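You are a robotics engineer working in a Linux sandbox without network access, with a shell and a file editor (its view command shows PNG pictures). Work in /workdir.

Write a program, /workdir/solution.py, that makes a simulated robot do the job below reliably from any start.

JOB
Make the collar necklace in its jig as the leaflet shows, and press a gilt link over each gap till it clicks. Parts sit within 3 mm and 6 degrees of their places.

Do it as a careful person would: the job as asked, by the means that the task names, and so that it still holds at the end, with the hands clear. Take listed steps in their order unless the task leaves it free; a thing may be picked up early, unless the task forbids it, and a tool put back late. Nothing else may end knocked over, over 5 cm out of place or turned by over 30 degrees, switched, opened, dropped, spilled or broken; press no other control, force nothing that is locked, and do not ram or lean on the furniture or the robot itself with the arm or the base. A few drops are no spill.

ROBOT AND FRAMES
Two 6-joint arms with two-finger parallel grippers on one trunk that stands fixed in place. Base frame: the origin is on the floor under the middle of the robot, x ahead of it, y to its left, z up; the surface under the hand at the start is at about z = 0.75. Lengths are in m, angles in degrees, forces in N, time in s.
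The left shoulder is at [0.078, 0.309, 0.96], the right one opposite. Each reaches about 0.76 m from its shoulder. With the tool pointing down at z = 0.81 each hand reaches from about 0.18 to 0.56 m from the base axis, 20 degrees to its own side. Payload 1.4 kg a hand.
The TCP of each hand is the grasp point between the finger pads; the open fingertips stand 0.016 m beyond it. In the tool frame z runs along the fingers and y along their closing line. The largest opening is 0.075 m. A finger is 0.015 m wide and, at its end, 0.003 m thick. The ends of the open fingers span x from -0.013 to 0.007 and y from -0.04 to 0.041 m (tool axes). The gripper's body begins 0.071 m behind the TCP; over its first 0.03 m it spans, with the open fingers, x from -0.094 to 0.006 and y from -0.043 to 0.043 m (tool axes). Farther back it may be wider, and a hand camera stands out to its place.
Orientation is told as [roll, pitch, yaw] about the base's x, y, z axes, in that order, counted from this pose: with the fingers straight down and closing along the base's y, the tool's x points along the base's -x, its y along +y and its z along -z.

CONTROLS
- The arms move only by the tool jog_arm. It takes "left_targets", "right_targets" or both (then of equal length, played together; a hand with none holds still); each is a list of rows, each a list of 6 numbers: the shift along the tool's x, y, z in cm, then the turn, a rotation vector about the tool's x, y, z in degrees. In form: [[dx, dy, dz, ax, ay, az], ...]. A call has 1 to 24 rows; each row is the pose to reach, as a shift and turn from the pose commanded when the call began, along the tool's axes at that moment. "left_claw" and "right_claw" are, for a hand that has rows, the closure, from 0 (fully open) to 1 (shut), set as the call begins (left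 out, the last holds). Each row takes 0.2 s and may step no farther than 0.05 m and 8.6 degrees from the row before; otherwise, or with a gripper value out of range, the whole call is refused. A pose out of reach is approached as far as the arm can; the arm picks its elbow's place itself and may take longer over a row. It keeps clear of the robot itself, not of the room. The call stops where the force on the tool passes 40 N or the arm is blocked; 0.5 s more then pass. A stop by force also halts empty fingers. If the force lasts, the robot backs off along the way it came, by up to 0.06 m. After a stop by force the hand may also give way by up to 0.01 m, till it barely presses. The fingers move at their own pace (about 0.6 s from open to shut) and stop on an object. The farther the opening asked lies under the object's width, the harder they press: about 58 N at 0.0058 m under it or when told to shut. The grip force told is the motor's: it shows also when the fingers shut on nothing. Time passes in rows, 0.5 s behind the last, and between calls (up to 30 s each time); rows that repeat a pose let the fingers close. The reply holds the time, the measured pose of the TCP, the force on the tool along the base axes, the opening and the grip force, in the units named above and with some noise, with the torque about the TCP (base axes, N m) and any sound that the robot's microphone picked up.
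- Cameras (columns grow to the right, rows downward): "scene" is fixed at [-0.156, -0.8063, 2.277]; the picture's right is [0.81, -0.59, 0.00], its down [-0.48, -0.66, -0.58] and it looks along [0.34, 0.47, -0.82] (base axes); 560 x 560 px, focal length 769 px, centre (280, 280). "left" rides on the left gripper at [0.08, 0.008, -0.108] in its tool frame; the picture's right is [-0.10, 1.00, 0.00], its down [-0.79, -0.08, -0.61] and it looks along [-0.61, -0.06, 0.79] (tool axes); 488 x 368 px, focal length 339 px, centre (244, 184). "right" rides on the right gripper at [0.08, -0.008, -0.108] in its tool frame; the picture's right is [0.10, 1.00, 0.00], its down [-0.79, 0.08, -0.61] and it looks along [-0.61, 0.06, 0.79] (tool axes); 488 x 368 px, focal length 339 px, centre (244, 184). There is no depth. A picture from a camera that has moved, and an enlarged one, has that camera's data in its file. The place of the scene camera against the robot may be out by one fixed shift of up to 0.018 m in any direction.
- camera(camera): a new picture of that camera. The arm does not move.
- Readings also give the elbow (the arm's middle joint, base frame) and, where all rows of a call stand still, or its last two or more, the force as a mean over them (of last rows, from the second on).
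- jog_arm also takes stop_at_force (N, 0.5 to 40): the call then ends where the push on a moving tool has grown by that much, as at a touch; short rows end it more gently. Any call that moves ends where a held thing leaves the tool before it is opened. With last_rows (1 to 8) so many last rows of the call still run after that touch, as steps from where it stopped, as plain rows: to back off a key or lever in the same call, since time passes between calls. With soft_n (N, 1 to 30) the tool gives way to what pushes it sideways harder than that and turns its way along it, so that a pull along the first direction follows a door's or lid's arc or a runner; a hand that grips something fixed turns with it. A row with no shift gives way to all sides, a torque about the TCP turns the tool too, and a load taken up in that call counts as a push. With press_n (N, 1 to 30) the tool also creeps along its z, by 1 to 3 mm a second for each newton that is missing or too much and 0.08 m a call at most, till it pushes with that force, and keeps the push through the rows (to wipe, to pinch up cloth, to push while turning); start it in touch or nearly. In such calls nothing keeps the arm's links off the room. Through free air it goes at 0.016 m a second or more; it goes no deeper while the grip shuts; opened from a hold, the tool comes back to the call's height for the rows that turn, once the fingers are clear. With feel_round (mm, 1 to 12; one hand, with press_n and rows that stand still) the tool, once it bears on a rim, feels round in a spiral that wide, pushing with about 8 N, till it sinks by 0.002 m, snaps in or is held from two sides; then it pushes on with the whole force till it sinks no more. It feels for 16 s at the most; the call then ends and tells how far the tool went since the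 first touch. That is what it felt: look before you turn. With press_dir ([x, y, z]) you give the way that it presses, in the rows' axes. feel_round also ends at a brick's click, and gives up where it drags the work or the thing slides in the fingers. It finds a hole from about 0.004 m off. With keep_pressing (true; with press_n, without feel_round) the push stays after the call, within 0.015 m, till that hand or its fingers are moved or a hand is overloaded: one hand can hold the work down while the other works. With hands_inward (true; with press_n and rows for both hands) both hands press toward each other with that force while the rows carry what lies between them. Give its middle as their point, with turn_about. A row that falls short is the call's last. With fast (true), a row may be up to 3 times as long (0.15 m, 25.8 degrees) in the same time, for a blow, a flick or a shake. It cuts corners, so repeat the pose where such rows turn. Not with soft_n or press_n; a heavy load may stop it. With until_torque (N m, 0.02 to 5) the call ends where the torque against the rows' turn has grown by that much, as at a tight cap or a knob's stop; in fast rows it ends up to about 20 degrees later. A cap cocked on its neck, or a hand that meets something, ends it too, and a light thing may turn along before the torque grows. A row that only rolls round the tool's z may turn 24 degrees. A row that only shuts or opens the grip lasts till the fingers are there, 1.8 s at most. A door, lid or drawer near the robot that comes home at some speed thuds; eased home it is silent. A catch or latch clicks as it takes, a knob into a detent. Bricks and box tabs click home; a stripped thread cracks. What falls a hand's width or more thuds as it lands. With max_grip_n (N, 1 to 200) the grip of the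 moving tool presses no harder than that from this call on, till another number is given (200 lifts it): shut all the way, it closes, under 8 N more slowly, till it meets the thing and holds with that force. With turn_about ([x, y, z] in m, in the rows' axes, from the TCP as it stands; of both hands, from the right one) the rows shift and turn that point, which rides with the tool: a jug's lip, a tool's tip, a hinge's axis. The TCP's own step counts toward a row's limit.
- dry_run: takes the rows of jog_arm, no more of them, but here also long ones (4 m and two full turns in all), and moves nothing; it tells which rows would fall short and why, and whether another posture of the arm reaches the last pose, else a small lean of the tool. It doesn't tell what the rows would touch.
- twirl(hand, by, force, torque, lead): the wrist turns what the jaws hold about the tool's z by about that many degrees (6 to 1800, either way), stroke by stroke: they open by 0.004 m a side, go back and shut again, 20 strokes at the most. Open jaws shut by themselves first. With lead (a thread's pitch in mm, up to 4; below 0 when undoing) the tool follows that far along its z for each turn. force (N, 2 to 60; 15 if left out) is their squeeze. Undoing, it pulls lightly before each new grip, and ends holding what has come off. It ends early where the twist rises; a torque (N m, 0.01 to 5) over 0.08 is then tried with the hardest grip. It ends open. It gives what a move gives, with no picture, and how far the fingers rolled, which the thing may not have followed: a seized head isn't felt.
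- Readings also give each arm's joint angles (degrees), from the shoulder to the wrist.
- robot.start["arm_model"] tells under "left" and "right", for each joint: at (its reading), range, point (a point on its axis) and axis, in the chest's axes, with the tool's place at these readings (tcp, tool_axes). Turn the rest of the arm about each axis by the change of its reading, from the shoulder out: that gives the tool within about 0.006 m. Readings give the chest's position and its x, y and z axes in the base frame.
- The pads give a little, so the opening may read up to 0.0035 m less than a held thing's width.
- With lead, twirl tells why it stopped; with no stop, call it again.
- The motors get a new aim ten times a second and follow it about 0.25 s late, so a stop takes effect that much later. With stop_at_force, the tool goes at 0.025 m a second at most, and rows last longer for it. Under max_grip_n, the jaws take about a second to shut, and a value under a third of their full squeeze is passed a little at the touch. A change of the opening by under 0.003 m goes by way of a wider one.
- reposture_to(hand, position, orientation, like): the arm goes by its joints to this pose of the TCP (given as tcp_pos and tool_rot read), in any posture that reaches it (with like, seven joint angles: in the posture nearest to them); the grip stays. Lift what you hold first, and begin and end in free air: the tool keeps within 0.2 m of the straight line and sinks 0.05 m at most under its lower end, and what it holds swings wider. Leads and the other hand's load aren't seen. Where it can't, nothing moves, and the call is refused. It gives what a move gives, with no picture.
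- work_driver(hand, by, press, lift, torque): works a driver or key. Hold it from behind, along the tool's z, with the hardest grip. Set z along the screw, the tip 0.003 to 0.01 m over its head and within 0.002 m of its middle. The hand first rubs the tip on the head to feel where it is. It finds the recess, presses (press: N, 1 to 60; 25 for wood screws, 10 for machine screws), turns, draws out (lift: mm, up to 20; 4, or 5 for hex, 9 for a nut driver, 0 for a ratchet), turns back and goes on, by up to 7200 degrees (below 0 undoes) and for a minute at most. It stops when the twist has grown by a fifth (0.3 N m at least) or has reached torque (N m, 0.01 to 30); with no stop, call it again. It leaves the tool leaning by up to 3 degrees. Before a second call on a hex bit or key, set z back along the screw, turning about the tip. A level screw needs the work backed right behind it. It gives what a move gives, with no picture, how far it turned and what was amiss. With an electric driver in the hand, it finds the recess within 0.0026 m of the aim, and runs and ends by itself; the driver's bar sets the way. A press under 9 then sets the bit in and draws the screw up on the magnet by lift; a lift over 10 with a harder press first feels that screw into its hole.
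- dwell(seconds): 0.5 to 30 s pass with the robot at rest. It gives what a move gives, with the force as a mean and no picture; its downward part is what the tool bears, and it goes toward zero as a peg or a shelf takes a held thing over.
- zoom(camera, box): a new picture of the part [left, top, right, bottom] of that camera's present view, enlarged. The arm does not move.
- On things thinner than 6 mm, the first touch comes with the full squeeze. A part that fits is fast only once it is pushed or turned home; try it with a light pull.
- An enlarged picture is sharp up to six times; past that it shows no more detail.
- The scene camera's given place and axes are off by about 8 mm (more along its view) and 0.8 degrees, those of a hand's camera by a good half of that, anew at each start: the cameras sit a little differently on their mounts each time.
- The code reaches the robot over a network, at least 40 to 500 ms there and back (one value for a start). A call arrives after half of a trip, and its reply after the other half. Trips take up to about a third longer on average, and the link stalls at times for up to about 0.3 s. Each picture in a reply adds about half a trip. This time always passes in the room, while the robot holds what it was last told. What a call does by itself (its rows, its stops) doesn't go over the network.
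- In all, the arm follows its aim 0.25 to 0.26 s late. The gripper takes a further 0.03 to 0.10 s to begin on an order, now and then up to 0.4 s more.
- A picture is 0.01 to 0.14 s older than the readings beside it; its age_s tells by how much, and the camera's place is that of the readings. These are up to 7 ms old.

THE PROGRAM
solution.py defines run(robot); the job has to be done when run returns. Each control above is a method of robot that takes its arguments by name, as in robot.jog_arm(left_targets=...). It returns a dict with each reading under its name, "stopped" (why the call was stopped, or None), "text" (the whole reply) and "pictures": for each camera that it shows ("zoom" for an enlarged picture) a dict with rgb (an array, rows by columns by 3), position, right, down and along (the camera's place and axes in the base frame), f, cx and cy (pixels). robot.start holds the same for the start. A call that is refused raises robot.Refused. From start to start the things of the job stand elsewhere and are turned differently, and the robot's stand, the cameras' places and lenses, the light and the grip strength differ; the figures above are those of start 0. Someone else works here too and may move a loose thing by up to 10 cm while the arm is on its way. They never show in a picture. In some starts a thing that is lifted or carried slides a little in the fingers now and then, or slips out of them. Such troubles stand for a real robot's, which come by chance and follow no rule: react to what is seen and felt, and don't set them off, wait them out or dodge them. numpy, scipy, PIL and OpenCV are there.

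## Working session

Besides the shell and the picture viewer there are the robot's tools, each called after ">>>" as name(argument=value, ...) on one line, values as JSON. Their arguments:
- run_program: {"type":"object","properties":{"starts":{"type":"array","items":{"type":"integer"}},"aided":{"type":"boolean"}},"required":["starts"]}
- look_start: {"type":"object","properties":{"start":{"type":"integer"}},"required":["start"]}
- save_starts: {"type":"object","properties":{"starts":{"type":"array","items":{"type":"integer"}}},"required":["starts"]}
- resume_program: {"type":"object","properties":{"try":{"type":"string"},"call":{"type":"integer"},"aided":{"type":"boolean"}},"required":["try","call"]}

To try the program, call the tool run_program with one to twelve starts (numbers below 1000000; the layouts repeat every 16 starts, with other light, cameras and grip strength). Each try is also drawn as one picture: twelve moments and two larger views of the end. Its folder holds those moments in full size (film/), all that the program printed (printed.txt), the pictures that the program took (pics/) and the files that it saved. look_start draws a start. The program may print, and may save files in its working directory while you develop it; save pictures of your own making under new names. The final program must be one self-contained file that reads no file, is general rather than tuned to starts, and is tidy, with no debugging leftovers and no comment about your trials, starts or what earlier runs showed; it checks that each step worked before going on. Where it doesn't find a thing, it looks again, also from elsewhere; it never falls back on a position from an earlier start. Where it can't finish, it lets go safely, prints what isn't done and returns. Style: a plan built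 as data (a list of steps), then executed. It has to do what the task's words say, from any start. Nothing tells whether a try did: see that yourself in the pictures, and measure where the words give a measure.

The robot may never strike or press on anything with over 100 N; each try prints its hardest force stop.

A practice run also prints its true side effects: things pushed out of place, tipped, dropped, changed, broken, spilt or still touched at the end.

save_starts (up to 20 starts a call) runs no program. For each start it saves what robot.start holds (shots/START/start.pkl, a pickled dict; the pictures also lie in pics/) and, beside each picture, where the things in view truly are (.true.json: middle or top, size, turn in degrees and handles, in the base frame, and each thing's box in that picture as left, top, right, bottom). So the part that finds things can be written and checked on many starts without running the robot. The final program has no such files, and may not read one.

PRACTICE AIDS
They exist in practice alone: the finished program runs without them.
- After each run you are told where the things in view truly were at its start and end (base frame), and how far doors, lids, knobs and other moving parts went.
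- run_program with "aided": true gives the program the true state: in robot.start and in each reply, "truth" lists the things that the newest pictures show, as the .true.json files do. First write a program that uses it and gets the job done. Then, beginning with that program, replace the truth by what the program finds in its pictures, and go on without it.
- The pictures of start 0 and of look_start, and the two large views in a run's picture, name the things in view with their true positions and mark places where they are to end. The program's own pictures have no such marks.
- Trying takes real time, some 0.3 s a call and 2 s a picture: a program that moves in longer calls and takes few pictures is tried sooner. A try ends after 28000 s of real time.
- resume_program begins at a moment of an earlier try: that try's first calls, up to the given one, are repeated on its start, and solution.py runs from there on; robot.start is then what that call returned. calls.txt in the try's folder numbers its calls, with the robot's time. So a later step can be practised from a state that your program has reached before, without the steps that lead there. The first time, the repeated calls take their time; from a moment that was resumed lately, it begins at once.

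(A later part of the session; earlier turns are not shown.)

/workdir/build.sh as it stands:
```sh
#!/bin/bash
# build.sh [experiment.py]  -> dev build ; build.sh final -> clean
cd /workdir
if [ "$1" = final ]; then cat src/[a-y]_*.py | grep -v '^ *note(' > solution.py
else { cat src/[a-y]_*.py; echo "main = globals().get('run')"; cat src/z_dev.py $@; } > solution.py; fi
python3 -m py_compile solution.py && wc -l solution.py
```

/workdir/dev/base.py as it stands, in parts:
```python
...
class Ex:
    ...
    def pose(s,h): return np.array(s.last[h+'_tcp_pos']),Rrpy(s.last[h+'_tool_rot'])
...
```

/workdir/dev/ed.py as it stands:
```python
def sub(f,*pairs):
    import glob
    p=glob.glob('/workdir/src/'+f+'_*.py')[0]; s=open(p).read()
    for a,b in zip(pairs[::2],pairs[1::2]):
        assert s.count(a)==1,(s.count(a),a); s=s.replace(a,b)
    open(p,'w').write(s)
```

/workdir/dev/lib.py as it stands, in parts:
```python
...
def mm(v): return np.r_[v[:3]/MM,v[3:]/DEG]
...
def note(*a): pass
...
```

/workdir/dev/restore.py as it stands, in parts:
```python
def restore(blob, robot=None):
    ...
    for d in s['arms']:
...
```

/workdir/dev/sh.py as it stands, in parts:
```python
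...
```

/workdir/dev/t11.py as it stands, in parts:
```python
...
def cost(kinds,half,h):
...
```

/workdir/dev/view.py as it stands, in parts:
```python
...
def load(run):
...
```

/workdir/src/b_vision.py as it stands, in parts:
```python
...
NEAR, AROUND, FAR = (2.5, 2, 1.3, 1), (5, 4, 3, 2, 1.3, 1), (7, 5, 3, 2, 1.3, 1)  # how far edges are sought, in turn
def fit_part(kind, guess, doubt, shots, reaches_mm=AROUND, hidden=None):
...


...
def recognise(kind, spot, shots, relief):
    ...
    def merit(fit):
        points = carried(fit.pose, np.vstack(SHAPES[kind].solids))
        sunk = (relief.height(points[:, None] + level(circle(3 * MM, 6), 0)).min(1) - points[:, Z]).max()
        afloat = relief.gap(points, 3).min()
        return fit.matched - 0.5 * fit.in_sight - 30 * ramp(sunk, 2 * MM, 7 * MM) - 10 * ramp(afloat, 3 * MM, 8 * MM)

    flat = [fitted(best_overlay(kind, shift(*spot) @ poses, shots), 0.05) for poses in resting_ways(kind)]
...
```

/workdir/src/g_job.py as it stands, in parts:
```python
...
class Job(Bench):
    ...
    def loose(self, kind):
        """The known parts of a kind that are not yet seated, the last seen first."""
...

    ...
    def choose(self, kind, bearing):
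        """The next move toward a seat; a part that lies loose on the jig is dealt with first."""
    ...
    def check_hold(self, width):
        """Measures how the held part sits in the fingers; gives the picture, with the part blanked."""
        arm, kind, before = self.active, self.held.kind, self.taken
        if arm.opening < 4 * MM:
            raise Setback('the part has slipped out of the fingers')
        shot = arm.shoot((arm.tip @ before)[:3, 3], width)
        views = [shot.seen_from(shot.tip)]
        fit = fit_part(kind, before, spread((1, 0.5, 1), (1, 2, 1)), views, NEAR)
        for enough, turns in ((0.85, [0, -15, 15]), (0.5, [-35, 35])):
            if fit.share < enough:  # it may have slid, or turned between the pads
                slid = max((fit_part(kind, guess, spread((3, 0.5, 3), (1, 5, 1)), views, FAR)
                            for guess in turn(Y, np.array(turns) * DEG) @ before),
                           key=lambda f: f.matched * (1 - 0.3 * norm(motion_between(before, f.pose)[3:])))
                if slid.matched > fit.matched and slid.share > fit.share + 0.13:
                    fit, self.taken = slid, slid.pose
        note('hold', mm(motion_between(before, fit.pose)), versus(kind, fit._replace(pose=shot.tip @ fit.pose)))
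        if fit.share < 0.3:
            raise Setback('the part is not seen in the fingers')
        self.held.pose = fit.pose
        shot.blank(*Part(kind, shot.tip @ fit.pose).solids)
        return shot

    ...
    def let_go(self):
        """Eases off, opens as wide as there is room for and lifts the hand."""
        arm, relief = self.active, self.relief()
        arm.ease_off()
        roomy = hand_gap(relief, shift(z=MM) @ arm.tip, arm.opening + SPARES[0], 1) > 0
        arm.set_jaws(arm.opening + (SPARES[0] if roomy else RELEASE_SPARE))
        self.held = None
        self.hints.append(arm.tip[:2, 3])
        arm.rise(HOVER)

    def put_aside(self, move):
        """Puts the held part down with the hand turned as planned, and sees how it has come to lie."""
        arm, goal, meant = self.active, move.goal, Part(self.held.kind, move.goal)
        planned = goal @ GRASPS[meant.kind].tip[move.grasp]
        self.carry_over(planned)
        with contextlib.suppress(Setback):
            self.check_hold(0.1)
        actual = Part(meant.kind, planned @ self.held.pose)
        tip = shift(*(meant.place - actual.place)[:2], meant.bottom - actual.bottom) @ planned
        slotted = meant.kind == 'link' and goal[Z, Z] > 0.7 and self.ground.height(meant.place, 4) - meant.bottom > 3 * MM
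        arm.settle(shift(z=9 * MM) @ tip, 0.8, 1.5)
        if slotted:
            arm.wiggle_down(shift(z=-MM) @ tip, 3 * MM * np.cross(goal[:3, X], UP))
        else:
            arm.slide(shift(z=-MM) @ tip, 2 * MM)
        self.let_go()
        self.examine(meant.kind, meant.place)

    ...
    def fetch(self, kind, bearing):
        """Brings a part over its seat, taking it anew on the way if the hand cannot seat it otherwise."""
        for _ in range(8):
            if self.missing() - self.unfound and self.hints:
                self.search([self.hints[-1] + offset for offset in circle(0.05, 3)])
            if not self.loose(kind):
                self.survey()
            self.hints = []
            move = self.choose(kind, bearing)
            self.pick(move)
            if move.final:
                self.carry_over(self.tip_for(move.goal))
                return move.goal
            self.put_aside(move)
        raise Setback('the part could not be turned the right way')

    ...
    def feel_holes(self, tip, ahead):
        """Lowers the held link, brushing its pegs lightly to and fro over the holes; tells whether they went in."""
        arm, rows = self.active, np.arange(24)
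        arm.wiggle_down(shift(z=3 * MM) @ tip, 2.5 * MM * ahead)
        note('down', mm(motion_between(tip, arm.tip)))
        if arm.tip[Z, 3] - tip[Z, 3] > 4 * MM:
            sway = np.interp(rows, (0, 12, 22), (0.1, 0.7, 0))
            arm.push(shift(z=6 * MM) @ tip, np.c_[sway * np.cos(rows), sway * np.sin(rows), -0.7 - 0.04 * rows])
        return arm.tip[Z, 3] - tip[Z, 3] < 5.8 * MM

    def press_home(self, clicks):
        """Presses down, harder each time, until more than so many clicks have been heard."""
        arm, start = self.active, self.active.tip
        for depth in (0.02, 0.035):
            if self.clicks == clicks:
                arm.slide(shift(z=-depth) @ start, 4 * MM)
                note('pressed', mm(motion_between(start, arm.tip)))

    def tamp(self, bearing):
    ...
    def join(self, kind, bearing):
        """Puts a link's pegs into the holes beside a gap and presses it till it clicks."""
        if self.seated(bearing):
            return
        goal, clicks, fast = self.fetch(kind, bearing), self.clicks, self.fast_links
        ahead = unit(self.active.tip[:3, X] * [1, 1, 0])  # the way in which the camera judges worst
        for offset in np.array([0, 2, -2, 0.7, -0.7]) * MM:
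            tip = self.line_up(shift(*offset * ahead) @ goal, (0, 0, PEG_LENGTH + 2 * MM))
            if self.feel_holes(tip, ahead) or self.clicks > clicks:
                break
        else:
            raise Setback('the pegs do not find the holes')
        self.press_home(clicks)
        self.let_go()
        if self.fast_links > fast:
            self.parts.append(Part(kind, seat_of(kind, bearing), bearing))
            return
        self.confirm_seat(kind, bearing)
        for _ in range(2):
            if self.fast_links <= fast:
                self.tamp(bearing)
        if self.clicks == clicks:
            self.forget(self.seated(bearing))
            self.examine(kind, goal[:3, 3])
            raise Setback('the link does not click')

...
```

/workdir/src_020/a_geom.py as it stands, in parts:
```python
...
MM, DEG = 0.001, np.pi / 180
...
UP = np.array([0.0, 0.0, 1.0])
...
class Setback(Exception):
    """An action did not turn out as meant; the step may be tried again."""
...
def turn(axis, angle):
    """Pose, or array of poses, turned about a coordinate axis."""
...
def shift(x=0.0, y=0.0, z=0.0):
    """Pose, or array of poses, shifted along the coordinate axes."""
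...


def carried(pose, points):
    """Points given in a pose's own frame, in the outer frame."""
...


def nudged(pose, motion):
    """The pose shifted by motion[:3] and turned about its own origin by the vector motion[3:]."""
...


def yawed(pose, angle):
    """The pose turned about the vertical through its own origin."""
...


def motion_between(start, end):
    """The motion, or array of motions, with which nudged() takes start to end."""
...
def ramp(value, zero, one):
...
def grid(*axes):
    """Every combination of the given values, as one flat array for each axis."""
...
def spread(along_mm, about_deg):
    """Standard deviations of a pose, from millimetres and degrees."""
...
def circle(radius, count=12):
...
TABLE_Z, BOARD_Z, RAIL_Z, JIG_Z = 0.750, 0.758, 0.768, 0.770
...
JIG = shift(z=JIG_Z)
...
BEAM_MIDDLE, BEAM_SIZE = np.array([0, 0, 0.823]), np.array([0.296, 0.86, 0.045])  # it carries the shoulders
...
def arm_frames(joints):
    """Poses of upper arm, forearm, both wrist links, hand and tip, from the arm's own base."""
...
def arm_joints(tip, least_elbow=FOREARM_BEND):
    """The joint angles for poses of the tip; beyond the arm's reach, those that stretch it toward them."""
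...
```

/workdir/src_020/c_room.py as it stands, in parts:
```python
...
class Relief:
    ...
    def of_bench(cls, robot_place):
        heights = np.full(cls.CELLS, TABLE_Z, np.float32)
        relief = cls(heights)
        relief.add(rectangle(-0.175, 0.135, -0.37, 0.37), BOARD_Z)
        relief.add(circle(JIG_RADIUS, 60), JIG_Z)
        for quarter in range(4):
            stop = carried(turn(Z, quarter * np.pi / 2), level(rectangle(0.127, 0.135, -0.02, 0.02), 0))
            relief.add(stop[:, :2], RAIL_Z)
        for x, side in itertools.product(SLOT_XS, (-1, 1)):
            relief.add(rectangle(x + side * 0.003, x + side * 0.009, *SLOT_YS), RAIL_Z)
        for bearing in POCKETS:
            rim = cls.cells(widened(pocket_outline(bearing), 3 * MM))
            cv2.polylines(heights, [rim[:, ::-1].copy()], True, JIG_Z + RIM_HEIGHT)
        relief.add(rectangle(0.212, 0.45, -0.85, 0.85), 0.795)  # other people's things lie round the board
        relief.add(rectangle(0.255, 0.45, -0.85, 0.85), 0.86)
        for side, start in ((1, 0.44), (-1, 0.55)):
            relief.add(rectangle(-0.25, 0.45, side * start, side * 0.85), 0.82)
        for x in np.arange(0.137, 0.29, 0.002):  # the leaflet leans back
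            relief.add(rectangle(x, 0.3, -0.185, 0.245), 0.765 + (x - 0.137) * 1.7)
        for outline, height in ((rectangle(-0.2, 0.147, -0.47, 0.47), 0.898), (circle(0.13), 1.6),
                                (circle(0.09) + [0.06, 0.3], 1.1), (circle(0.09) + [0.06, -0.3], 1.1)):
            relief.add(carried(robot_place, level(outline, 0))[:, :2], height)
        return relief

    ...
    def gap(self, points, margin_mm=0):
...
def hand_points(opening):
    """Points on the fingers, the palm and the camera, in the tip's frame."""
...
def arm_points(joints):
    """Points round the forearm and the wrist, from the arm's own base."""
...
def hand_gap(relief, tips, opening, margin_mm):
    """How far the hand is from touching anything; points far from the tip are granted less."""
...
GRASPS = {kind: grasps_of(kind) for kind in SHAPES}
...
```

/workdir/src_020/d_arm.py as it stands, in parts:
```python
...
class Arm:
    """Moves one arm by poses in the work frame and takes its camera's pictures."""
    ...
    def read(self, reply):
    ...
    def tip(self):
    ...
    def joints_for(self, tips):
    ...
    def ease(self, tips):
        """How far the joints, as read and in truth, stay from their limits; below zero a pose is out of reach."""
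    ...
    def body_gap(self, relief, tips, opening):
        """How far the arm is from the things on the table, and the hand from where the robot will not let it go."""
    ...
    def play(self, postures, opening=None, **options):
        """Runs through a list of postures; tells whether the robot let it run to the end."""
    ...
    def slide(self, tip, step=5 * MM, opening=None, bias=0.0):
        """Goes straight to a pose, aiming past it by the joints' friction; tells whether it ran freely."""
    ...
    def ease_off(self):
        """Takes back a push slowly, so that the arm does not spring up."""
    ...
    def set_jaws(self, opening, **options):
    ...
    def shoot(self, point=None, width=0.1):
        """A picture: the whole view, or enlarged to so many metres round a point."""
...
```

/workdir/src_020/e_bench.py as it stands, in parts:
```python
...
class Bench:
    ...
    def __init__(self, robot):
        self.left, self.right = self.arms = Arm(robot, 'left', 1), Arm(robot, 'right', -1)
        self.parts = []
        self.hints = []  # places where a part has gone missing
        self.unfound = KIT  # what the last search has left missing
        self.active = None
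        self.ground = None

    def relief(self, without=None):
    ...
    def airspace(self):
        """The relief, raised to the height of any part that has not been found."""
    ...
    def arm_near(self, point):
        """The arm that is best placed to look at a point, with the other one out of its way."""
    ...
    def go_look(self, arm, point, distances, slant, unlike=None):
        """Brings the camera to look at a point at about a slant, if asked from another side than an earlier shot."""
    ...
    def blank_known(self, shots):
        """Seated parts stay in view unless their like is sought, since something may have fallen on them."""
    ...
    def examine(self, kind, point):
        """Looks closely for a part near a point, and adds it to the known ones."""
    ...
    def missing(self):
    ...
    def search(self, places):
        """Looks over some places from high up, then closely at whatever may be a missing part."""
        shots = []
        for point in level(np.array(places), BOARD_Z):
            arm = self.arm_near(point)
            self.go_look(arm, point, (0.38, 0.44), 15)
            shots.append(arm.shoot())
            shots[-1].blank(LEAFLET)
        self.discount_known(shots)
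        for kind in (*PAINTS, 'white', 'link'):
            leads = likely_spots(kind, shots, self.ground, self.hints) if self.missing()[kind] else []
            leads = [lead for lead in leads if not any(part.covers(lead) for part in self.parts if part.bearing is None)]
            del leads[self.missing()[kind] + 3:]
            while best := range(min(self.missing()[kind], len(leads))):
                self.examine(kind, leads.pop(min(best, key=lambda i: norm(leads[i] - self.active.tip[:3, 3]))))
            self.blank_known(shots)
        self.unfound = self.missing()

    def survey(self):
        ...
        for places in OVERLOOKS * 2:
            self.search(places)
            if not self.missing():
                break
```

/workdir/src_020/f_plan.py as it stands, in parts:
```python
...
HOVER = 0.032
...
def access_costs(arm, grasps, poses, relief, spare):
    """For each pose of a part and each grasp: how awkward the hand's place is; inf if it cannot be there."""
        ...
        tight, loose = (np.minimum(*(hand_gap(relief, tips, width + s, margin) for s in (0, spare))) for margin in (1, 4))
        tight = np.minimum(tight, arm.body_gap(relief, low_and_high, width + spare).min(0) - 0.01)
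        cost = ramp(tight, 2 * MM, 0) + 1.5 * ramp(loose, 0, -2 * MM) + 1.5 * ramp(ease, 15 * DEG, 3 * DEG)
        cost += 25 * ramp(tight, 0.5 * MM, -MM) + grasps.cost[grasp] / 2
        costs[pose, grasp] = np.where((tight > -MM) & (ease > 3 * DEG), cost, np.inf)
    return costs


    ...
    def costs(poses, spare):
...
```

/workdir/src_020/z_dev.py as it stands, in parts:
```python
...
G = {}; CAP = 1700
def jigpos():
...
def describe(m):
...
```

```bash
cd /workdir/dev && cat > t64.py <<'EOF'
from lib import *
L=load('021_start34/'); n,step,blob=L['states'][-1]; print(step); j=restore(blob)
p=j.loose('link')[0]; print(p.pose); rel=j.relief(p); a=j.right; g=GRASPS['link']
for tilt in (0,-15,15,25,35):
  for yaw in (0,-15,15,-30,30,-45,45):
    P=nudged(yawed(p.pose,yaw*DEG),np.r_[0,0,0,0,tilt*DEG,0]); c=access_costs(a,g,P[None],rel,8*MM)[0]
    o=[]
    for w in np.unique(g.width):
        k=np.where(g.width==w,c,np.inf)
        if np.isfinite(k.min()): T=P@g.tip[k.argmin()]; o.append(f'w{w/MM:.0f} n{np.isfinite(k).sum()} c{k.min():.1f} z{T[:3,2]} y{T[:3,1]} q{(a.joints_for(T)/DEG).round()}')
    if o: print(tilt,yaw,*o,sep='\n   ')
EOF
python3 t64.py | head -60; cat t13.py | head -20
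```

```text
('join', 'link', -160)
[[ 0.34 -0.94 -0.   -0.19]
 [ 0.94  0.34  0.   -0.26]
 [ 0.   -0.    1.    0.76]
 [ 0.    0.    0.    1.  ]]
from lib import *
import json
JS[15]=(.461,0)
class R: pass
def bench(s):
    r=R(); r.start=pickle.load(open(f'/workdir/shots/{s}/start.pkl','rb')); b=Bench(r); J=np.r_[JS[s],0]
    for a in b.arms: a.errors=a.errors._replace(base=np.r_[-J,0,0,0])
    b.ground=Relief.of_bench(shift(*-J)); T={}
    for a in b.arms: a.robot_place=shift(*-J)
    for f in glob.glob(f'/workdir/shots/{s}/pics/*.true.json'):
        for t in json.load(open(f))['things']: T[(t['name'],tuple(t['centre']))]=t
    for t in T.values():
        P=shift(*(t['centre']-J))
        if 'plaque' in t['name']: b.parts.append(Part('white' if 'centre' in t['name'] else 'red',P@turn(Y,-t['tilt']*DEG*(P[0,3]<-.16))@turn(X,-t['tilt']*DEG*(P[1,3]>.35))@turn(Z,t['yaw']*DEG)))
        if 'link' in t['name']:
            roll=round(t['tilt']/90)*90; b.parts.append(Part('link',P@turn(Z,(t['yaw']-20*np.cos(roll*DEG))*DEG)@turn(X,roll*DEG)@shift(z=.0045*(roll!=90))))
    return b
def desc(m):
    tip=m.part.pose@GRASPS[m.part.kind].tip[m.grasp]; t2=m.goal@GRASPS[m.part.kind].tip[m.grasp]
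    return f"{m.cost:.1f}{m.arm.name[0]}w{GRASPS[m.part.kind].width[m.grasp]/MM:.0f}p{np.arcsin(tip[2,0])/DEG:.0f}"+('' if m.final else f">{np.arcsin(t2[2,0])/DEG:.0f}@{m.goal[0,3]/MM:.0f},{m.goal[1,3]/MM:.0f}")
```

```bash
cd /workdir/dev && cat > t65.py <<'EOF'
from lib import *
L=load('021_start34/'); n,step,blob=L['states'][-1]; j=restore(blob)
p=j.loose('link')[0]; rel=j.relief(p); a=j.right
print(a.errors.joints/DEG, mm(motion_between(a.robot_place@a.told_base,a.base)))
b,s,r=grid(np.arange(-180,180,15),np.arange(0,61,5),np.arange(-180,180,10))
for d in ((0,0),(.01,0),(.02,0),(.03,0),(0,-.05),(0,-.1),(0,.1)):
  T=shift(*p.place+[*d,-.002])@turn(Z,b*DEG)@turn(Y,s*DEG)@turn(Z,(r-b)*DEG)@turn(Y,np.pi)
  H=shift(z=[[0],[HOVER]])@T
  e=a.ease(H).min(0)/DEG; hg=hand_gap(rel,T,.02,1)/MM; bg=a.body_gap(rel,H,.02).min(0)/MM
  fa=rel.gap(carried(a.base,arm_points(arm_joints(inv(a.base)@T))),4).min(-1)/MM
  print(d,(e>3).sum(),((e>3)&(hg>-1)).sum(),((e>3)&(hg>-1)&(fa>9)).sum(),((e>3)&(hg>-1)&(bg>9)).sum(),'loose',((e>0)&(hg>-1)&(bg>0)).sum())
  if d==(0,0):
    k=np.nonzero((e>0)&(hg>-1))[0]; k=k[np.argsort(-bg[k])][:14]
    for i in k: print(b[i],s[i],r[i],round(e[i]),round(hg[i]),round(bg[i]),round(fa[i]),(a.joints_for(T[i])/DEG).round())
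EOF
python3 t65.py
```

```text
[-0.    0.22  0.44 -0.95  1.83  1.58] [-2.24  1.31 -0.13 -0.08 -0.86  0.54]
(0, 0) 4678 6 6 0 loose 6
0 30 0 30 0 7 48 [-14.  34. 131.  46.   5. -13.]
-30 30 -10 28 0 6 49 [-25.  34. 130.  47.  -4. -17.]
-15 30 -10 28 0 6 48 [-20.  34. 130.  47.   1. -11.]
-15 25 10 29 0 6 60 [-17.  28. 135.  43.  -1. -28.]
-30 30 -20 28 0 4 48 [-27.  35. 129.  47.  -3.  -8.]
-30 30 -30 28 -1 3 48 [-29.  35. 129.  47.  -2.   0.]
(0.01, 0) 4933 17 1 0 loose 0
(0.02, 0) 5126 96 10 4 loose 20
(0.03, 0) 5356 241 27 26 loose 56
(0, -0.05) 5365 19 19 0 loose 19
(0, -0.1) 5689 126 101 80 loose 102
(0, 0.1) 4037 2 2 0 loose 2
```

```bash
cd /workdir/dev && cat > e61.py <<'EOF'
from ed import sub
sub('g','''        for enough, turns in ((0.85, [0, -15, 15]), (0.5, [-35, 35])):
            if fit.share < enough:  # it may have slid, or turned between the pads
                slid = max((fit_part(kind, guess, spread((3, 0.5, 3), (1, 5, 1)), views, FAR)
                            for guess in turn(Y, np.array(turns) * DEG) @ before),
                           key=lambda f: f.matched * (1 - 0.3 * norm(motion_between(before, f.pose)[3:])))
                if slid.matched > fit.matched and slid.share > fit.share + 0.13:
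                    fit, self.taken = slid, slid.pose
''','''
        def merit(slid):
            return slid.share - 0.22 - 0.3 * norm(motion_between(before, slid.pose)[3:])

        if fit.share < 0.78:  # it may have slid, or turned between the pads
            guesses = turn(Y, np.array([0, -15, 15, -35, 35]) * DEG) @ before
            slid = max((fit_part(kind, guess, spread((3, 0.5, 3), (1, 5, 1)), views, FAR) for guess in guesses), key=merit)
            if merit(slid) > fit.share:
                fit, self.taken = slid, slid.pose
''',
'''                self.search([self.hints[-1] + offset for offset in circle(0.05, 3)])
            if not self.loose(kind):''','''                self.search([self.hints[-1] + offset for offset in circle(0.05, 3)])
            if self.missing() - self.unfound or not self.loose(kind):''',
'''            arm.ease_off()
            if arm.opening < 4 * MM:
                self.held = None
                self.hints.append(arm.tip[:2, 3])
''','''            arm.ease_off()
            self.hints.append(arm.tip[:2, 3])
            if arm.opening < 4 * MM:
                self.held = None
''',
'''        """Presses down, harder each time, until more than so many clicks have been heard."""
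        arm, start = self.active, self.active.tip
        for depth in (0.02, 0.035):
            if self.clicks == clicks:
                arm.slide(shift(z=-depth) @ start, 4 * MM)
                note('pressed', mm(motion_between(start, arm.tip)))
''','''        """Presses, harder each time, till more than so many clicks are heard; gives False if the hand skids instead."""
        arm, start = self.active, self.active.tip
        for depth in (0.02, 0.035):
            if self.clicks == clicks:
                arm.slide(shift(z=-depth) @ start, 4 * MM)
                note('pressed', mm(motion_between(start, arm.tip)))
            if self.clicks == clicks and norm((arm.tip - start)[:2, 3]) > 0.21 * depth:
                arm.ease_off()
                return False
        return True
''',
'''            if self.feel_holes(tip, ahead) or self.clicks > clicks:
                break
        else:
            raise Setback('the pegs do not find the holes')
        self.press_home(clicks)
''','''            if (self.feel_holes(tip, ahead) or self.clicks > clicks) and self.press_home(clicks):
                break
        else:
            raise Setback('the pegs do not find the holes')
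''','< 5.8 * MM','< 5.6 * MM')
sub('e','''            arm = self.arm_near(point)
            self.go_look(arm, point, (0.38, 0.44), 15)
            shots.append(arm.shoot())
''','''            arm = self.arm_near(point)
            with contextlib.suppress(Setback):
                self.go_look(arm, point, (0.38, 0.44), 15)
            shots.append(arm.shoot())
''',
'''                self.examine(kind, leads.pop(min(best, key=lambda i: norm(leads[i] - self.active.tip[:3, 3]))))
            self.blank_known(shots)
        self.unfound = self.missing()
''','''                with contextlib.suppress(Setback):
                    self.examine(kind, leads.pop(min(best, key=lambda i: norm(leads[i] - self.active.tip[:3, 3]))))
            self.blank_known(shots)
        self.unfound = self.unfound & self.missing()
''',
'''            if not self.missing():
                break
''','''            if not self.missing():
                break
        self.unfound = self.missing()
''','what the last search has left missing','what the last survey has left missing')
sub('f','''        tight = np.minimum(tight, arm.body_gap(relief, low_and_high, width + spare).min(0) - 0.01)
''','''        room = arm.body_gap(relief, low_and_high, width + spare).min(0)
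''',
'''        cost += 25 * ramp(tight, 0.5 * MM, -MM) + grasps.cost[grasp] / 2
        costs[pose, grasp] = np.where((tight > -MM) & (ease > 3 * DEG), cost, np.inf)''',
'''        cost += 25 * ramp(tight, 0.5 * MM, -MM) + 25 * ramp(room, 0.012, 0) + grasps.cost[grasp] / 2
        costs[pose, grasp] = np.where((tight > -MM) & (room > 0) & (ease > 3 * DEG), cost, np.inf)''')
sub('c','''(circle(0.09) + [0.06, 0.3], 1.1), (circle(0.09) + [0.06, -0.3], 1.1)''','''(circle(0.08) + [0.06, 0.3], 1.1), (circle(0.08) + [0.06, -0.3], 1.1)''')
sub('b','''        return fit.matched - 0.5 * fit.in_sight - 30 * ramp(sunk, 2 * MM, 7 * MM) - 10 * ramp(afloat, 3 * MM, 8 * MM)
''','''        upturned = fit.pose[Z, Z] < -0.5 and fit.pose[Z, 3] > RAIL_Z  # it looks much like one with its pegs in a slot
        doubt = 30 * ramp(sunk, 2 * MM, 7 * MM) + 10 * ramp(afloat, 3 * MM, 8 * MM) + 15 * upturned
        return fit.matched - 0.5 * fit.in_sight - doubt
''')
EOF
python3 e61.py; python3 t64.py | head -12
cat > t66.py <<'EOF'
from lib import *
import re
n=0
for d in sorted(sum((glob.glob(f'../runs/{r}_*') for r in sys.argv[1:]),[])):
    for l in open(d+'/notes.txt'):
        m=re.search(r'examine (\w+) .*share ([\d.]+).* tilt (\d+) err \[(.*)\] yaw (\S+) truetilt (\d+)',l)
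        if m:
            e=np.array(m[4].split(),float); n+=1
            if (norm(e)<14 and (abs(int(m[3])-int(m[6]))>14 or norm(e)>4.5)) or float(m[2])<.7: print(d[8:11]+'_'+d.split('start')[1],l.strip()[:170])
print(n)
EOF
python3 t66.py 020 021
```

```text
('join', 'link', -160)
[[ 0.34 -0.94 -0.   -0.19]
 [ 0.94  0.34  0.   -0.26]
 [ 0.   -0.    1.    0.76]
 [ 0.    0.    0.    1.  ]]
0
   15
   w29 n2 c20.9 z[-0.5   0.04 -0.87] y[0.08 1.   0.  ] q[-16.  33. 131.  46.   4. -11.]
-15
   0
   w29 n1 c39.2 z[-0.46  0.24 -0.86] y[0.32 0.94 0.09] q[-26.  36. 129.  48.  -3.  -9.]
-15
020_20 [112/49] examine yellow [-158. 266. 768.] share 0.97/317 at [-167.8 269.4 764.8] tilt 0 err [-4.8 3.4 1.8] yaw 0.4 truetilt 0
020_20 [157/71] examine link [ 10. 130. 768.] share 0.00/65 at [ 4. 148. 774.5] tilt 180 err [160. 195. 12.5] yaw -34.0 truetilt 0
020_21 [135/61] examine link [ 154. -308. 768.] share 0.97/139 at [ 165.1 -300.4 758. ] tilt 180 err [ 2.1 -1.4 4. ] yaw -0.0 truetilt 180
020_8 [120/53] examine white [ 94. -446. 768.] share 0.00/160 at [ 112. -441.5 746.4] tilt 12 err [ 276. -206.5 -16.6] yaw -86.4 truetilt 0
020_8 [144/65] examine link [-130. -392. 768.] share 0.73/131 at [-132.4 -389.6 758.4] tilt 180 err [-2.4 -0.6 4.4] yaw -0.0 truetilt 180
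020_9 [96/39] examine red [-144. -286. 768.] share 0.39/292 at [-155. -292.2 767.6] tilt 7 err [-4. 3.8 4.6] yaw -72.2 truetilt 0
020_9 [127/53] examine white [ 136. -448. 768.] share 0.19/127 at [ 157.7 -465.4 742.6] tilt 9 err [ 308.7 -169.4 -20.4] yaw 0.6 truetilt 0
021_33 [482/141] examine link [ 60. 30. 768.] share 0.58/64 at [ 61.3 30.1 776.4] tilt 16 err [ 7.4 261.2 8.6] yaw -76.7 truetilt 90
021_33 [547/167] examine link [ 58. 28. 768.] share 0.64/16 at [ 62.2 25.5 774.6] tilt 12 err [ 6.4 256.3 6.7] yaw -74.8 truetilt 90
021_38 [156/69] examine link [ 12. 130. 768.] share 0.07/14 at [ 5.1 128.1 762.7] tilt 168 err [-84.9 307.3 -1.3] yaw 50.2 truetilt 0
021_39 [123/55] examine link [ -72. -252. 768.] share 0.09/110 at [ -47.2 -241.9 782. ] tilt 83 err [ 60. -69.7 15.5] yaw 66.0 truetilt 180
021_42 [132/57] examine link [ -30. -178. 768.] share 0.81/126 at [ -29.9 -180.6 771.6] tilt 180 err [ 0.1 -0.6 7.6] yaw -37.2 truetilt 0
021_42 [148/65] examine link [-150. -82. 768.] share 0.86/131 at [-151. -81.7 768.7] tilt 180 err [0. 0.3 6.7] yaw -39.8 truetilt 0
021_42 [506/146] examine link [ 76. 0. 785.] share 0.69/132 at [ 79.1 -1.2 789.5] tilt 165 err [ 0.9 -1.2 6.4] yaw -39.3 truetilt 16
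021_42 [547/156] examine link [ -30. -305. 776.] share 0.55/146 at [ -55.2 -311.8 773.4] tilt 77 err [ 40.1 -48.4 8.6] yaw -56.1 truetilt 90
021_42 [817/219] examine link [ -30. -176. 768.] share 0.91/134 at [ -30.8 -179.8 771.1] tilt 168 err [-1.6 0.2 7. ] yaw -39.4 truetilt 0
021_43 [128/57] examine link [ 10. -158. 768.] share 0.46/64 at [ 29.5 -172.5 763. ] tilt 103 err [37.4 66.5 -0.1] yaw 4.4 truetilt 90
021_43 [140/63] examine link [ 54. -402. 768.] share 0.76/131 at [ 61.5 -403.4 757. ] tilt 180 err [ 2.5 -2.4 3. ] yaw 0.2 truetilt 180
354
```

```bash
cd /workdir/dev && grep -c "upturned" ../src/b_vision.py && cat > t67.py <<'EOF'
from lib import *
L=load('021_start34/'); n,step,blob=L['states'][-1]; j=restore(blob)
p=j.loose('link')[0]; rel=j.relief(p); a=j.right; g=GRASPS['link']
T=p.pose@g.tip; k=np.nonzero((g.width>.02)&(T[:,2,2]<-.7)&(a.ease(T)>0)&(T[:,0,2]<-.25))[0]
for i in k:
    t=T[i]; op=.0368; P=hand_points(op); G=rel.gap(carried(t,P),1)-.035*norm(P[:,[0,2]],axis=1); H=shift(z=[0,HOVER])@t
    told=(a.told_base@arm_frames(a.joints_for(H))[-1])[:,:3,3]
    print(i,round(np.arcsin(t[2,0])/DEG),round(G.min()/MM,1),P[G.argmin()]/MM,(a.body_gap(rel,H,op)/MM).round(1),(told[1]/MM).round())
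print(inv(a.robot_place)@p.pose[:,3]/MM)
EOF
python3 t67.py
```

```text
2
560 20 -197.5 [  99.    0. -123.] [9.3 1.1] [ 172. -353.  793.]
561 20 -197.8 [  99.    0. -123.] [12.6  4.4] [ 175. -354.  792.]
562 20 -195.5 [  99.    0. -123.] [ 6.6 -1.7] [ 170. -352.  795.]
563 20 -198.7 [  99.    0. -123.] [11.1  3. ] [ 174. -354.  792.]
564 20 -197.0 [  99.    0. -123.] [13.2  4.8] [ 176. -355.  793.]
565 25 -167.8 [ 115.    0. -145.] [11.8  0.7] [ 172. -353.  793.]
566 25 -2.4 [-5.5 18.4 -0. ] [15.2  4. ] [ 175. -354.  793.]
567 25 -165.6 [ 115.    0. -145.] [ 9.3 -2.2] [ 170. -352.  795.]
568 25 -3.1 [-5.5 18.4 -0. ] [13.6  2.6] [ 173. -353.  792.]
569 25 -1.7 [-5.5 18.4 -0. ] [15.9  4.5] [ 176. -354.  793.]
570 30 -1.2 [-8.5 18.4 -3. ] [14.4  0.2] [ 172. -353.  794.]
571 30 -3.0 [-5.5 18.4 -0. ] [17.8  3.6] [ 175. -354.  793.]
572 30 1.2 [-8.5 18.4 -3. ] [11.7 -2.3] [ 170. -352.  796.]
573 30 -3.6 [-5.5 21.4 -0. ] [16.1  2.1] [ 173. -353.  792.]
574 30 -2.4 [-5.5 18.4 -0. ] [18.3  4.3] [ 176. -354.  794.]
575 35 -4.9 [-96.  -40.4 -65. ] [16.2 -0. ] [ 171. -353.  794.]
576 35 -6.1 [-96.  -40.4 -65. ] [19.6  3.4] [ 175. -354.  793.]
577 35 -2.4 [-96.  -40.4 -65. ] [13.4 -2.2] [ 170. -352.  797.]
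578 35 -6.5 [-96.  -40.4 -65. ] [18.1  1.7] [ 173. -353.  793.]
579 35 -5.6 [-96.  -40.4 -65. ] [20.1  4.2] [ 176. -354.  794.]
580 40 -14.9 [-96.  -40.4 -65. ] [17.9 -0.1] [ 171. -353.  795.]
581 40 -16.3 [-96.  -40.4 -65. ] [17.6  3.3] [ 175. -354.  794.]
582 40 -12.2 [-96.  -40.4 -65. ] [15.1 -1.8] [ 170. -352.  798.]
583 40 -16.5 [-96.  -40.4 -65. ] [19.2  1.4] [ 173. -353.  793.]
584 40 -15.9 [-96.  -40.4 -65. ] [18.   4.1] [ 175. -354.  794.]
585 45 -24.7 [-96.  -40.4 -65. ] [3.7 0.1] [ 171. -353.  796.]
586 45 -26.5 [-96.  -40.4 -65. ] [-0.5  3.3] [ 174. -354.  794.]
587 45 -21.9 [-96.  -40.4 -65. ] [ 6.5 -1.3] [ 170. -352.  799.]
588 45 -26.5 [-96.  -40.4 -65. ] [1.9 1.4] [ 172. -353.  794.]
589 45 -26.1 [-96.  -40.4 -65. ] [-0.2  4.2] [ 175. -354.  794.]
[ 172.36 -355.64  761.41 1000.  ]
```

```bash
cd /workdir/dev && cat > e62.py <<'EOF'
from ed import sub
sub('f','''        room = arm.body_gap(relief, low_and_high, width + spare).min(0)
''','''        room = arm.body_gap(relief, low_and_high, width + spare)
''',
'''25 * ramp(room, 0.012, 0)''','''25 * ramp(room, 0.012, 0).mean(0)''','(room > 0)','(room[0] > 2 * MM)')
sub('d','''    def body_gap(self, relief, tips, opening):
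        """How far the arm is from the things on the table, and the hand from where the robot will not let it go."""
        hand = carried(self.told_base @ arm_frames(self.joints_for(tips))[-1], hand_points(opening))
        from_beam = norm((abs(hand - BEAM_MIDDLE) - BEAM_SIZE / 2).clip(0), axis=-1) - 0.012
        from_shoulder = norm(hand[..., :2] - self.told_base[:2, 3], axis=-1) - 0.045
        forearm = carried(self.base, arm_points(arm_joints(inv(self.base) @ tips)))
        return np.concatenate([from_beam, from_shoulder, relief.gap(forearm, 4)], -1).min(-1)
''','''    def trunk_gap(self, tips, opening):
        """How far the hand is from where the robot will not let it go."""
        hand = carried(self.told_base @ arm_frames(self.joints_for(tips))[-1], hand_points(opening))
        from_beam = norm((abs(hand - BEAM_MIDDLE) - BEAM_SIZE / 2).clip(0), axis=-1) - 0.012
        from_shoulder = norm(hand[..., :2] - self.told_base[:2, 3], axis=-1) - 0.045
        return np.minimum(from_beam, from_shoulder).min(-1)

    def body_gap(self, relief, tips, opening):
        """How far the arm is from the things on the table, or the hand from the trunk."""
        forearm = carried(self.base, arm_points(arm_joints(inv(self.base) @ tips)))
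        return np.minimum(self.trunk_gap(tips, opening), relief.gap(forearm, 4).min(-1))

    def lifted(self, tip, lift):
        """A pose shifted by the vector lift, and on ahead if that brings the hand too near the trunk."""
        tip = shift(*lift) @ tip
        return shift(max(8 * MM - self.trunk_gap(tip, max(self.opening, 0.04)), 0)) @ tip
''','''        goal = shift(z=height) @ self.tip
''','''        goal = self.lifted(self.tip, height * UP)
''')
sub('g','''arm.joints_for(shift(*up * HOVER) @ tip)''','''arm.joints_for(arm.lifted(tip, HOVER * up))''',
'''arm.slide(shift(*up * HOVER) @ tip, 8 * MM)''','''arm.slide(arm.lifted(tip, HOVER * up), 8 * MM)''',
'''arm.joints_for(shift(z=HOVER) @ tip)''','''arm.joints_for(arm.lifted(tip, HOVER * UP))''')
EOF
python3 e62.py; cat > t68.py <<'EOF'
from lib import *
import lib
exec(open('../src/z_dev.py').read().split('def describe')[1].split('def snapshot')[0].join(['def describe','']))
lib.describe=describe
L=load('021_start34/'); n,step,blob=L['states'][-1]; j=restore(blob)
m=j.choose('link',-160); print(describe(m)); a=m.arm; tip=m.part.pose@GRASPS['link'].tip[m.grasp]; h=a.lifted(tip,HOVER*UP)
print((h-tip)[:3,3]/MM,a.trunk_gap(h,.037),hand_gap(j.airspace(),h,.037,4))
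EOF
python3 t68.py
```

```text
from [-187. -256.  761.] up 1.00 cost 21.1 right g572 w29+14 p30>20 via [ -32. -305.  775.] up 0.98
[11.16  0.   32.  ] 0.00864218789347573 0.01223331913932006
```

```bash
cd /workdir && cat > dev/x_slip.py <<'EOF'
CAP = 2200
RNG = np.random.default_rng(5)
_sweep = Arm.sweep
def sweep(self, path, pace=1.0, opening=None):
    job = G['job']
    if job.held and jigpos()[0] > .38 and RNG.random() < 0.22:
        k = int(RNG.uniform(.15, .95) * len(path)); was = self.opening
        _sweep(self, path[:k], pace)
        note('INJECT', job.held.kind, (self.tip[:3, 3] / MM).round())
        self.play([path[k], path[k + 1], path[k + 1]], was + .012)
        self.set_jaws(0.0 if RNG.random() < .6 else was - .003)
        raise Setback('stopped (injected)')
    _sweep(self, path, pace, opening)
Arm.sweep = sweep
EOF
./build.sh dev/x_slip.py
```

```text
1885 solution.py
```

>>> run_program(starts=[34,44,45,46], aided=true)

```text
start 34: the program ran to its end; ended at 1519 s after 763 calls; force stops 0; side effects: none; picture: runs/022_start34/film.png
truly, at the start (base frame, m): centre plaque middle [0.258, -0.36, 0.763], turned 1.0 degrees; painted plaque middle [0.238, 0.262, 0.763], turned -155.0 degrees; painted plaque middle [0.447, 0.09, 0.763], turned 90.0 degrees; painted plaque middle [0.281, 0.178, 0.763], turned 157.0 degrees; painted plaque middle [0.392, 0.177, 0.763], turned -138.0 degrees; painted plaque middle [0.311, 0.09, 0.763], turned 90.0 degrees; painted plaque middle [0.394, 0.279, 0.762], turned -35.0 degrees; painted plaque middle [0.487, 0.247, 0.763], turned -112.0 degrees; gilt link middle [0.515, -0.355, 0.758], turned -46.0 degrees; gilt link middle [0.46, -0.459, 0.766], turned -75.0 degrees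; gilt link middle [0.412, -0.367, 0.766], turned -90.0 degrees; gilt link middle [0.313, -0.499, 0.758], turned 124.0 degrees; gilt link middle [0.392, -0.454, 0.766], turned -162.0 degrees; gilt link middle [0.272, -0.273, 0.766], turned 10.0 degrees; gilt link middle [0.352, -0.284, 0.766], turned -110.0 degrees; necklace jig middle [0.361, -0.1, 0.765], turned -90.0 degrees
truly, at the end (base frame, m): centre plaque middle [0.27, -0.101, 0.775], turned 90.0 degrees; painted plaque middle [0.3, -0.151, 0.775], turned 130.0 degrees; painted plaque middle [0.347, -0.023, 0.775], turned 10.0 degrees; painted plaque middle [0.4, -0.169, 0.775], turned -150.0 degrees; painted plaque middle [0.435, -0.128, 0.775], turned -110.0 degrees; painted plaque middle [0.435, -0.074, 0.775], turned -70.0 degrees; painted plaque middle [0.4, -0.032, 0.775], turned -30.0 degrees; painted plaque middle [0.347, -0.178, 0.775], turned 170.0 degrees; painted plaque middle [0.3, -0.05, 0.775], turned 49.0 degrees; gilt link middle [0.437, -0.101, 0.783], turned -70.0 degrees; gilt link middle [0.289, -0.075, 0.783], turned -91.0 degrees; gilt link middle [0.419, -0.15, 0.783], turned -111.0 degrees; gilt link middle [0.323, -0.166, 0.783], turned 169.0 degrees; gilt link middle [0.323, -0.035, 0.783], turned 50.0 degrees; gilt link middle [0.419, -0.052, 0.783], turned 149.0 degrees; gilt link middle [0.373, -0.175, 0.783], turned 29.0 degrees
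Done: nine plaques lie in their pockets and nine links have clicked.

start 44: the program ran to its end; ended at 174 s after 97 calls; force stops 0; side effects: none; picture: runs/022_start44/film.png
truly, at the start (base frame, m): centre plaque middle [0.316, -0.18, 0.763], turned 98.0 degrees; painted plaque middle [0.288, 0.377, 0.763], turned 117.0 degrees; painted plaque middle [0.547, 0.247, 0.763], turned -96.0 degrees; painted plaque middle [0.339, 0.261, 0.763], turned -145.0 degrees; painted plaque middle [0.474, 0.383, 0.763], turned -60.0 degrees; painted plaque middle [0.432, 0.305, 0.763], turned -34.0 degrees; painted plaque middle [0.4, 0.415, 0.763], turned -89.0 degrees; painted plaque middle [0.292, 0.112, 0.763], turned 75.0 degrees; painted plaque middle [0.544, 0.377, 0.763], turned -95.0 degrees; gilt link middle [0.613, -0.235, 0.756], turned -130.0 degrees; gilt link middle [0.542, -0.136, 0.769], turned 62.0 degrees; gilt link middle [0.53, -0.304, 0.766], turned -27.0 degrees; gilt link middle [0.274, -0.066, 0.758], turned -84.0 degrees; gilt link middle [0.394, -0.197, 0.766], turned 62.0 degrees; gilt link middle [0.459, -0.353, 0.758], turned 124.0 degrees; gilt link middle [0.37, -0.104, 0.766], turned 176.0 degrees
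truly, at the end (base frame, m): centre plaque middle [0.316, -0.18, 0.763], turned 98.0 degrees; painted plaque middle [0.288, 0.377, 0.763], turned 117.0 degrees; painted plaque middle [0.474, 0.383, 0.763], turned -60.0 degrees; painted plaque middle [0.4, 0.415, 0.763], turned -89.0 degrees; painted plaque middle [0.292, 0.112, 0.763], turned 75.0 degrees; gilt link middle [0.613, -0.235, 0.756], turned -130.0 degrees; gilt link middle [0.542, -0.136, 0.769], turned 62.0 degrees; gilt link middle [0.53, -0.304, 0.766], turned -27.0 degrees; gilt link middle [0.274, -0.066, 0.758], turned -84.0 degrees; gilt link middle [0.394, -0.197, 0.766], turned 62.0 degrees; gilt link middle [0.37, -0.104, 0.766], turned 176.0 degrees; gilt link middle [0.378, -0.298, 0.766], turned -86.0 degrees; gilt link middle [0.327, -0.113, 0.766], turned 75.0 degrees; painted t-shirt middle [0.403, 0.589, 0.782], its own corners (two of the hem, then the upper outer ends) [[0.324, 0.585, 0.751], [0.396, 0.593, 0.751], [0.452, 0.491, 0.751], [0.348, 0.666, 0.751]], the middle of its top edge [0.487, 0.567, 0.755], 20% lying open; polishing cloth middle [0.421, -0.605, 0.768], its own corners [[0.353, -0.53, 0.755], [0.335, -0.613, 0.756], [0.502, -0.627, 0.751], [0.462, -0.507, 0.751]], 24% lying open
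calibrate: the left camera does not find the jig
calibrate: the left camera does not find the jig
calibrate: the left camera does not find the jig
calibrate: the left camera does not find the jig
calibrate: the left camera does not find the jig
calibrate: the left camera does not find the jig
calibrate: the left camera does not find the jig
calibrate: the left camera does not find the jig
Not done: calibrate; survey; lay white 180; lay red 140; lay red -140; lay green 100; lay green -100; lay blue 60; lay blue -60; lay yellow 20; lay yellow -20; inspect; survey; join link 160; join link 120; join link 80; join link 40; join link 0; join link -40; join link -80; join link -120; join link -160; secure

start 45: the program ran to its end; ended at 2333 s after 1102 calls; force stops 0; side effects: none; picture: runs/022_start45/film.png
truly, at the start (base frame, m): centre plaque middle [0.317, -0.254, 0.763], turned 147.0 degrees; painted plaque middle [0.355, 0.373, 0.763], turned 84.0 degrees; painted plaque middle [0.538, 0.254, 0.763], turned 86.0 degrees; painted plaque middle [0.307, 0.256, 0.763], turned 15.0 degrees; painted plaque middle [0.429, 0.39, 0.76], turned -164.0 degrees; painted plaque middle [0.411, 0.19, 0.763], turned 90.0 degrees; painted plaque middle [0.479, 0.29, 0.763], turned 90.0 degrees; painted plaque middle [0.384, 0.291, 0.763], turned -88.0 degrees; painted plaque middle [0.512, 0.38, 0.761], turned -141.0 degrees; gilt link middle [0.537, -0.425, 0.756], turned 19.0 degrees; gilt link middle [0.626, -0.223, 0.758], turned 119.0 degrees; gilt link middle [0.638, -0.341, 0.758], turned -51.0 degrees; gilt link middle [0.266, -0.083, 0.758], turned 37.0 degrees; gilt link middle [0.344, -0.329, 0.766], turned -11.0 degrees; gilt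 link middle [0.499, -0.191, 0.768], turned 152.0 degrees; gilt link middle [0.306, -0.168, 0.766], turned -126.0 degrees
truly, at the end (base frame, m): centre plaque middle [0.373, 0.002, 0.775], turned 90.0 degrees; painted plaque middle [0.403, 0.053, 0.775], turned 49.0 degrees; painted plaque middle [0.45, 0.079, 0.775], turned 10.0 degrees; painted plaque middle [0.502, -0.067, 0.775], turned -151.0 degrees; painted plaque middle [0.537, -0.026, 0.775], turned -111.0 degrees; painted plaque middle [0.538, 0.028, 0.775], turned -71.0 degrees; painted plaque middle [0.503, 0.07, 0.775], turned -31.0 degrees; painted plaque middle [0.449, -0.076, 0.775], turned 170.0 degrees; painted plaque middle [0.402, -0.049, 0.775], turned 129.0 degrees; gilt link middle [0.476, -0.073, 0.783], turned 30.0 degrees; gilt link middle [0.522, 0.05, 0.783], turned 149.0 degrees; gilt link middle [0.477, 0.076, 0.783], turned 10.0 degrees; gilt link middle [0.392, -0.024, 0.783], turned -51.0 degrees; gilt link middle [0.521, -0.048, 0.783], turned 69.0 degrees; gilt link middle [0.426, 0.068, 0.783], turned -131.0 degrees; gilt link middle [0.392, 0.028, 0.783], turned 90.0 degrees
lay white 180: the part is no longer where it was
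lay green 100: stopped (injected)
lay green 100: stopped (injected)
join link 160: stopped (injected)
join link 120: stopped (injected)
join link 40: stopped (injected)
join link 0: stopped (injected)
join link 0: stopped (injected)
join link -80: stopped (injected)
Done: nine plaques lie in their pockets and nine links have clicked.

start 46: the program ran to its end; ended at 2813 s after 1257 calls; force stops 0; side effects: none; picture: runs/022_start46/film.png
truly, at the start (base frame, m): centre plaque middle [0.421, -0.253, 0.763], turned 99.0 degrees; painted plaque middle [0.422, 0.128, 0.763], turned 129.0 degrees; painted plaque middle [0.597, 0.14, 0.763], turned 90.0 degrees; painted plaque middle [0.477, 0.339, 0.755], turned -2.0 degrees; painted plaque middle [0.524, 0.126, 0.763], turned 15.0 degrees; painted plaque middle [0.393, 0.247, 0.763], turned 88.0 degrees; painted plaque middle [0.331, 0.094, 0.762], turned 92.0 degrees; painted plaque middle [0.341, 0.292, 0.763], turned -89.0 degrees; painted plaque middle [0.628, 0.231, 0.763], turned -3.0 degrees; gilt link middle [0.687, -0.286, 0.758], turned -136.0 degrees; gilt link middle [0.608, -0.206, 0.768], turned -23.0 degrees; gilt link middle [0.638, -0.404, 0.766], turned 59.0 degrees; gilt link middle [0.541, -0.23, 0.768], turned -70.0 degrees; gilt link middle [0.451, -0.356, 0.766], turned 60.0 degrees; gilt link middle [0.318, -0.21, 0.758], turned -135.0 degrees; gilt link middle [0.566, -0.377, 0.766], turned -175.0 degrees
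truly, at the end (base frame, m): centre plaque middle [0.42, -0.049, 0.775], turned 90.0 degrees; painted plaque middle [0.45, 0.002, 0.775], turned 50.0 degrees; painted plaque middle [0.497, -0.127, 0.775], turned 170.0 degrees; painted plaque middle [0.55, -0.118, 0.775], turned -150.0 degrees; painted plaque middle [0.585, -0.023, 0.775], turned -70.0 degrees; painted plaque middle [0.585, -0.077, 0.775], turned -110.0 degrees; painted plaque middle [0.551, 0.019, 0.775], turned -30.0 degrees; painted plaque middle [0.497, 0.028, 0.775], turned 10.0 degrees; painted plaque middle [0.45, -0.1, 0.775], turned 130.0 degrees; gilt link middle [0.569, -0.098, 0.783], turned -110.0 degrees; gilt link middle [0.473, 0.017, 0.783], turned 49.0 degrees; gilt link middle [0.651, -0.135, 0.772], turned -178.0 degrees; gilt link middle [0.569, 0.0, 0.783], turned 151.0 degrees; gilt link middle [0.587, -0.05, 0.783], turned -70.0 degrees; gilt link middle [0.524, -0.124, 0.783], turned -150.0 degrees; gilt link middle [0.524, 0.025, 0.783], turned -171.0 degrees
lay red 140: the part is no longer where it was
lay red -140: stopped (injected)
lay red -140: stopped (injected)
lay yellow -20: stopped (injected)
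lay yellow -20: stopped (injected)
join link 120: stopped (injected)
join link 80: stopped (injected)
join link 80: stopped (injected)
join link -40: stopped (injected)
join link -160: no such part was found within reach
join link -160: no such part was found within reach
join link -160: no such part was found within reach
join link -160: no such part was found within reach
join link -160: no such part was found within reach
join link -160: no such part was found within reach
join link -160: no such part was found within reach
join link -160: no such part was found within reach
Not done: join link -160; secure
```

```bash
cd /workdir/dev && python3 - <<'EOF'
from lib import *
L=load('022_start44/')
for f in L['fits'][:24]: print(f['who'],f['shots'],round(f['matched']),f['n'],mm(motion_between(JIG,f['pose'])).round())
EOF
python3 sh.py 3 0.85 022_44:-5,-1,-2,0,1,2
```

```text
search_jig [0] 3 172 [577.   1.  32.   8.  -2.  13.]
first_sighting [0] 3 172 [577.   1.  32.   8.  -2.  13.]
first_sighting [0] 3 172 [577.   1.  32.   7.  -5.  53.]
first_sighting [0] 3 179 [577.   1.  32.   9.   1. -27.]
search_jig [1] 2 214 [600.   2.  12.   1.   7.  10.]
first_sighting [1] 3 214 [600.   1.  12.   0.   7.   9.]
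first_sighting [1] 3 211 [600.   1.  12.   3.   7.  49.]
first_sighting [1] 3 214 [600.   1.  12.  -2.   7. -30.]
search_jig [2] 1 191 [507.  56.  35.   5.  -6.  10.]
first_sighting [2] 1 192 [507.  56.  35.   5.  -6.  10.]
first_sighting [2] 1 195 [507.  56.  35.   3.  -8.  50.]
first_sighting [2] 1 202 [507.  56.  35.   7.  -4. -30.]
search_jig [3] 4 122 [657. 147.   4.  -5.  10. -24.]
first_sighting [3] 4 119 [657. 147.   4.  -5.  11. -24.]
first_sighting [3] 4 121 [657. 147.   4.  -1.  12.  16.]
first_sighting [3] 4 119 [657. 147.   4.  -9.   9. -64.]
search_jig [4] 2 214 [ 507. -107.   30.    6.   -2.   15.]
first_sighting [4] 2 214 [ 507. -107.   30.    6.   -2.   15.]
first_sighting [4] 2 214 [ 507. -107.   30.    5.   -4.   55.]
first_sighting [4] 2 214 [ 507. -107.   30.    6.   -0.  -25.]
search_jig [5] 1 172 [587.   0.  23.  -6.  -2.   4.]
first_sighting [5] 2 173 [587.   0.  23.  -6.  -2.   4.]
first_sighting [5] 2 173 [587.   0.  23.  -6.   0.  44.]
first_sighting [5] 2 180 [587.   0.  23.  -5.  -3. -36.]
```

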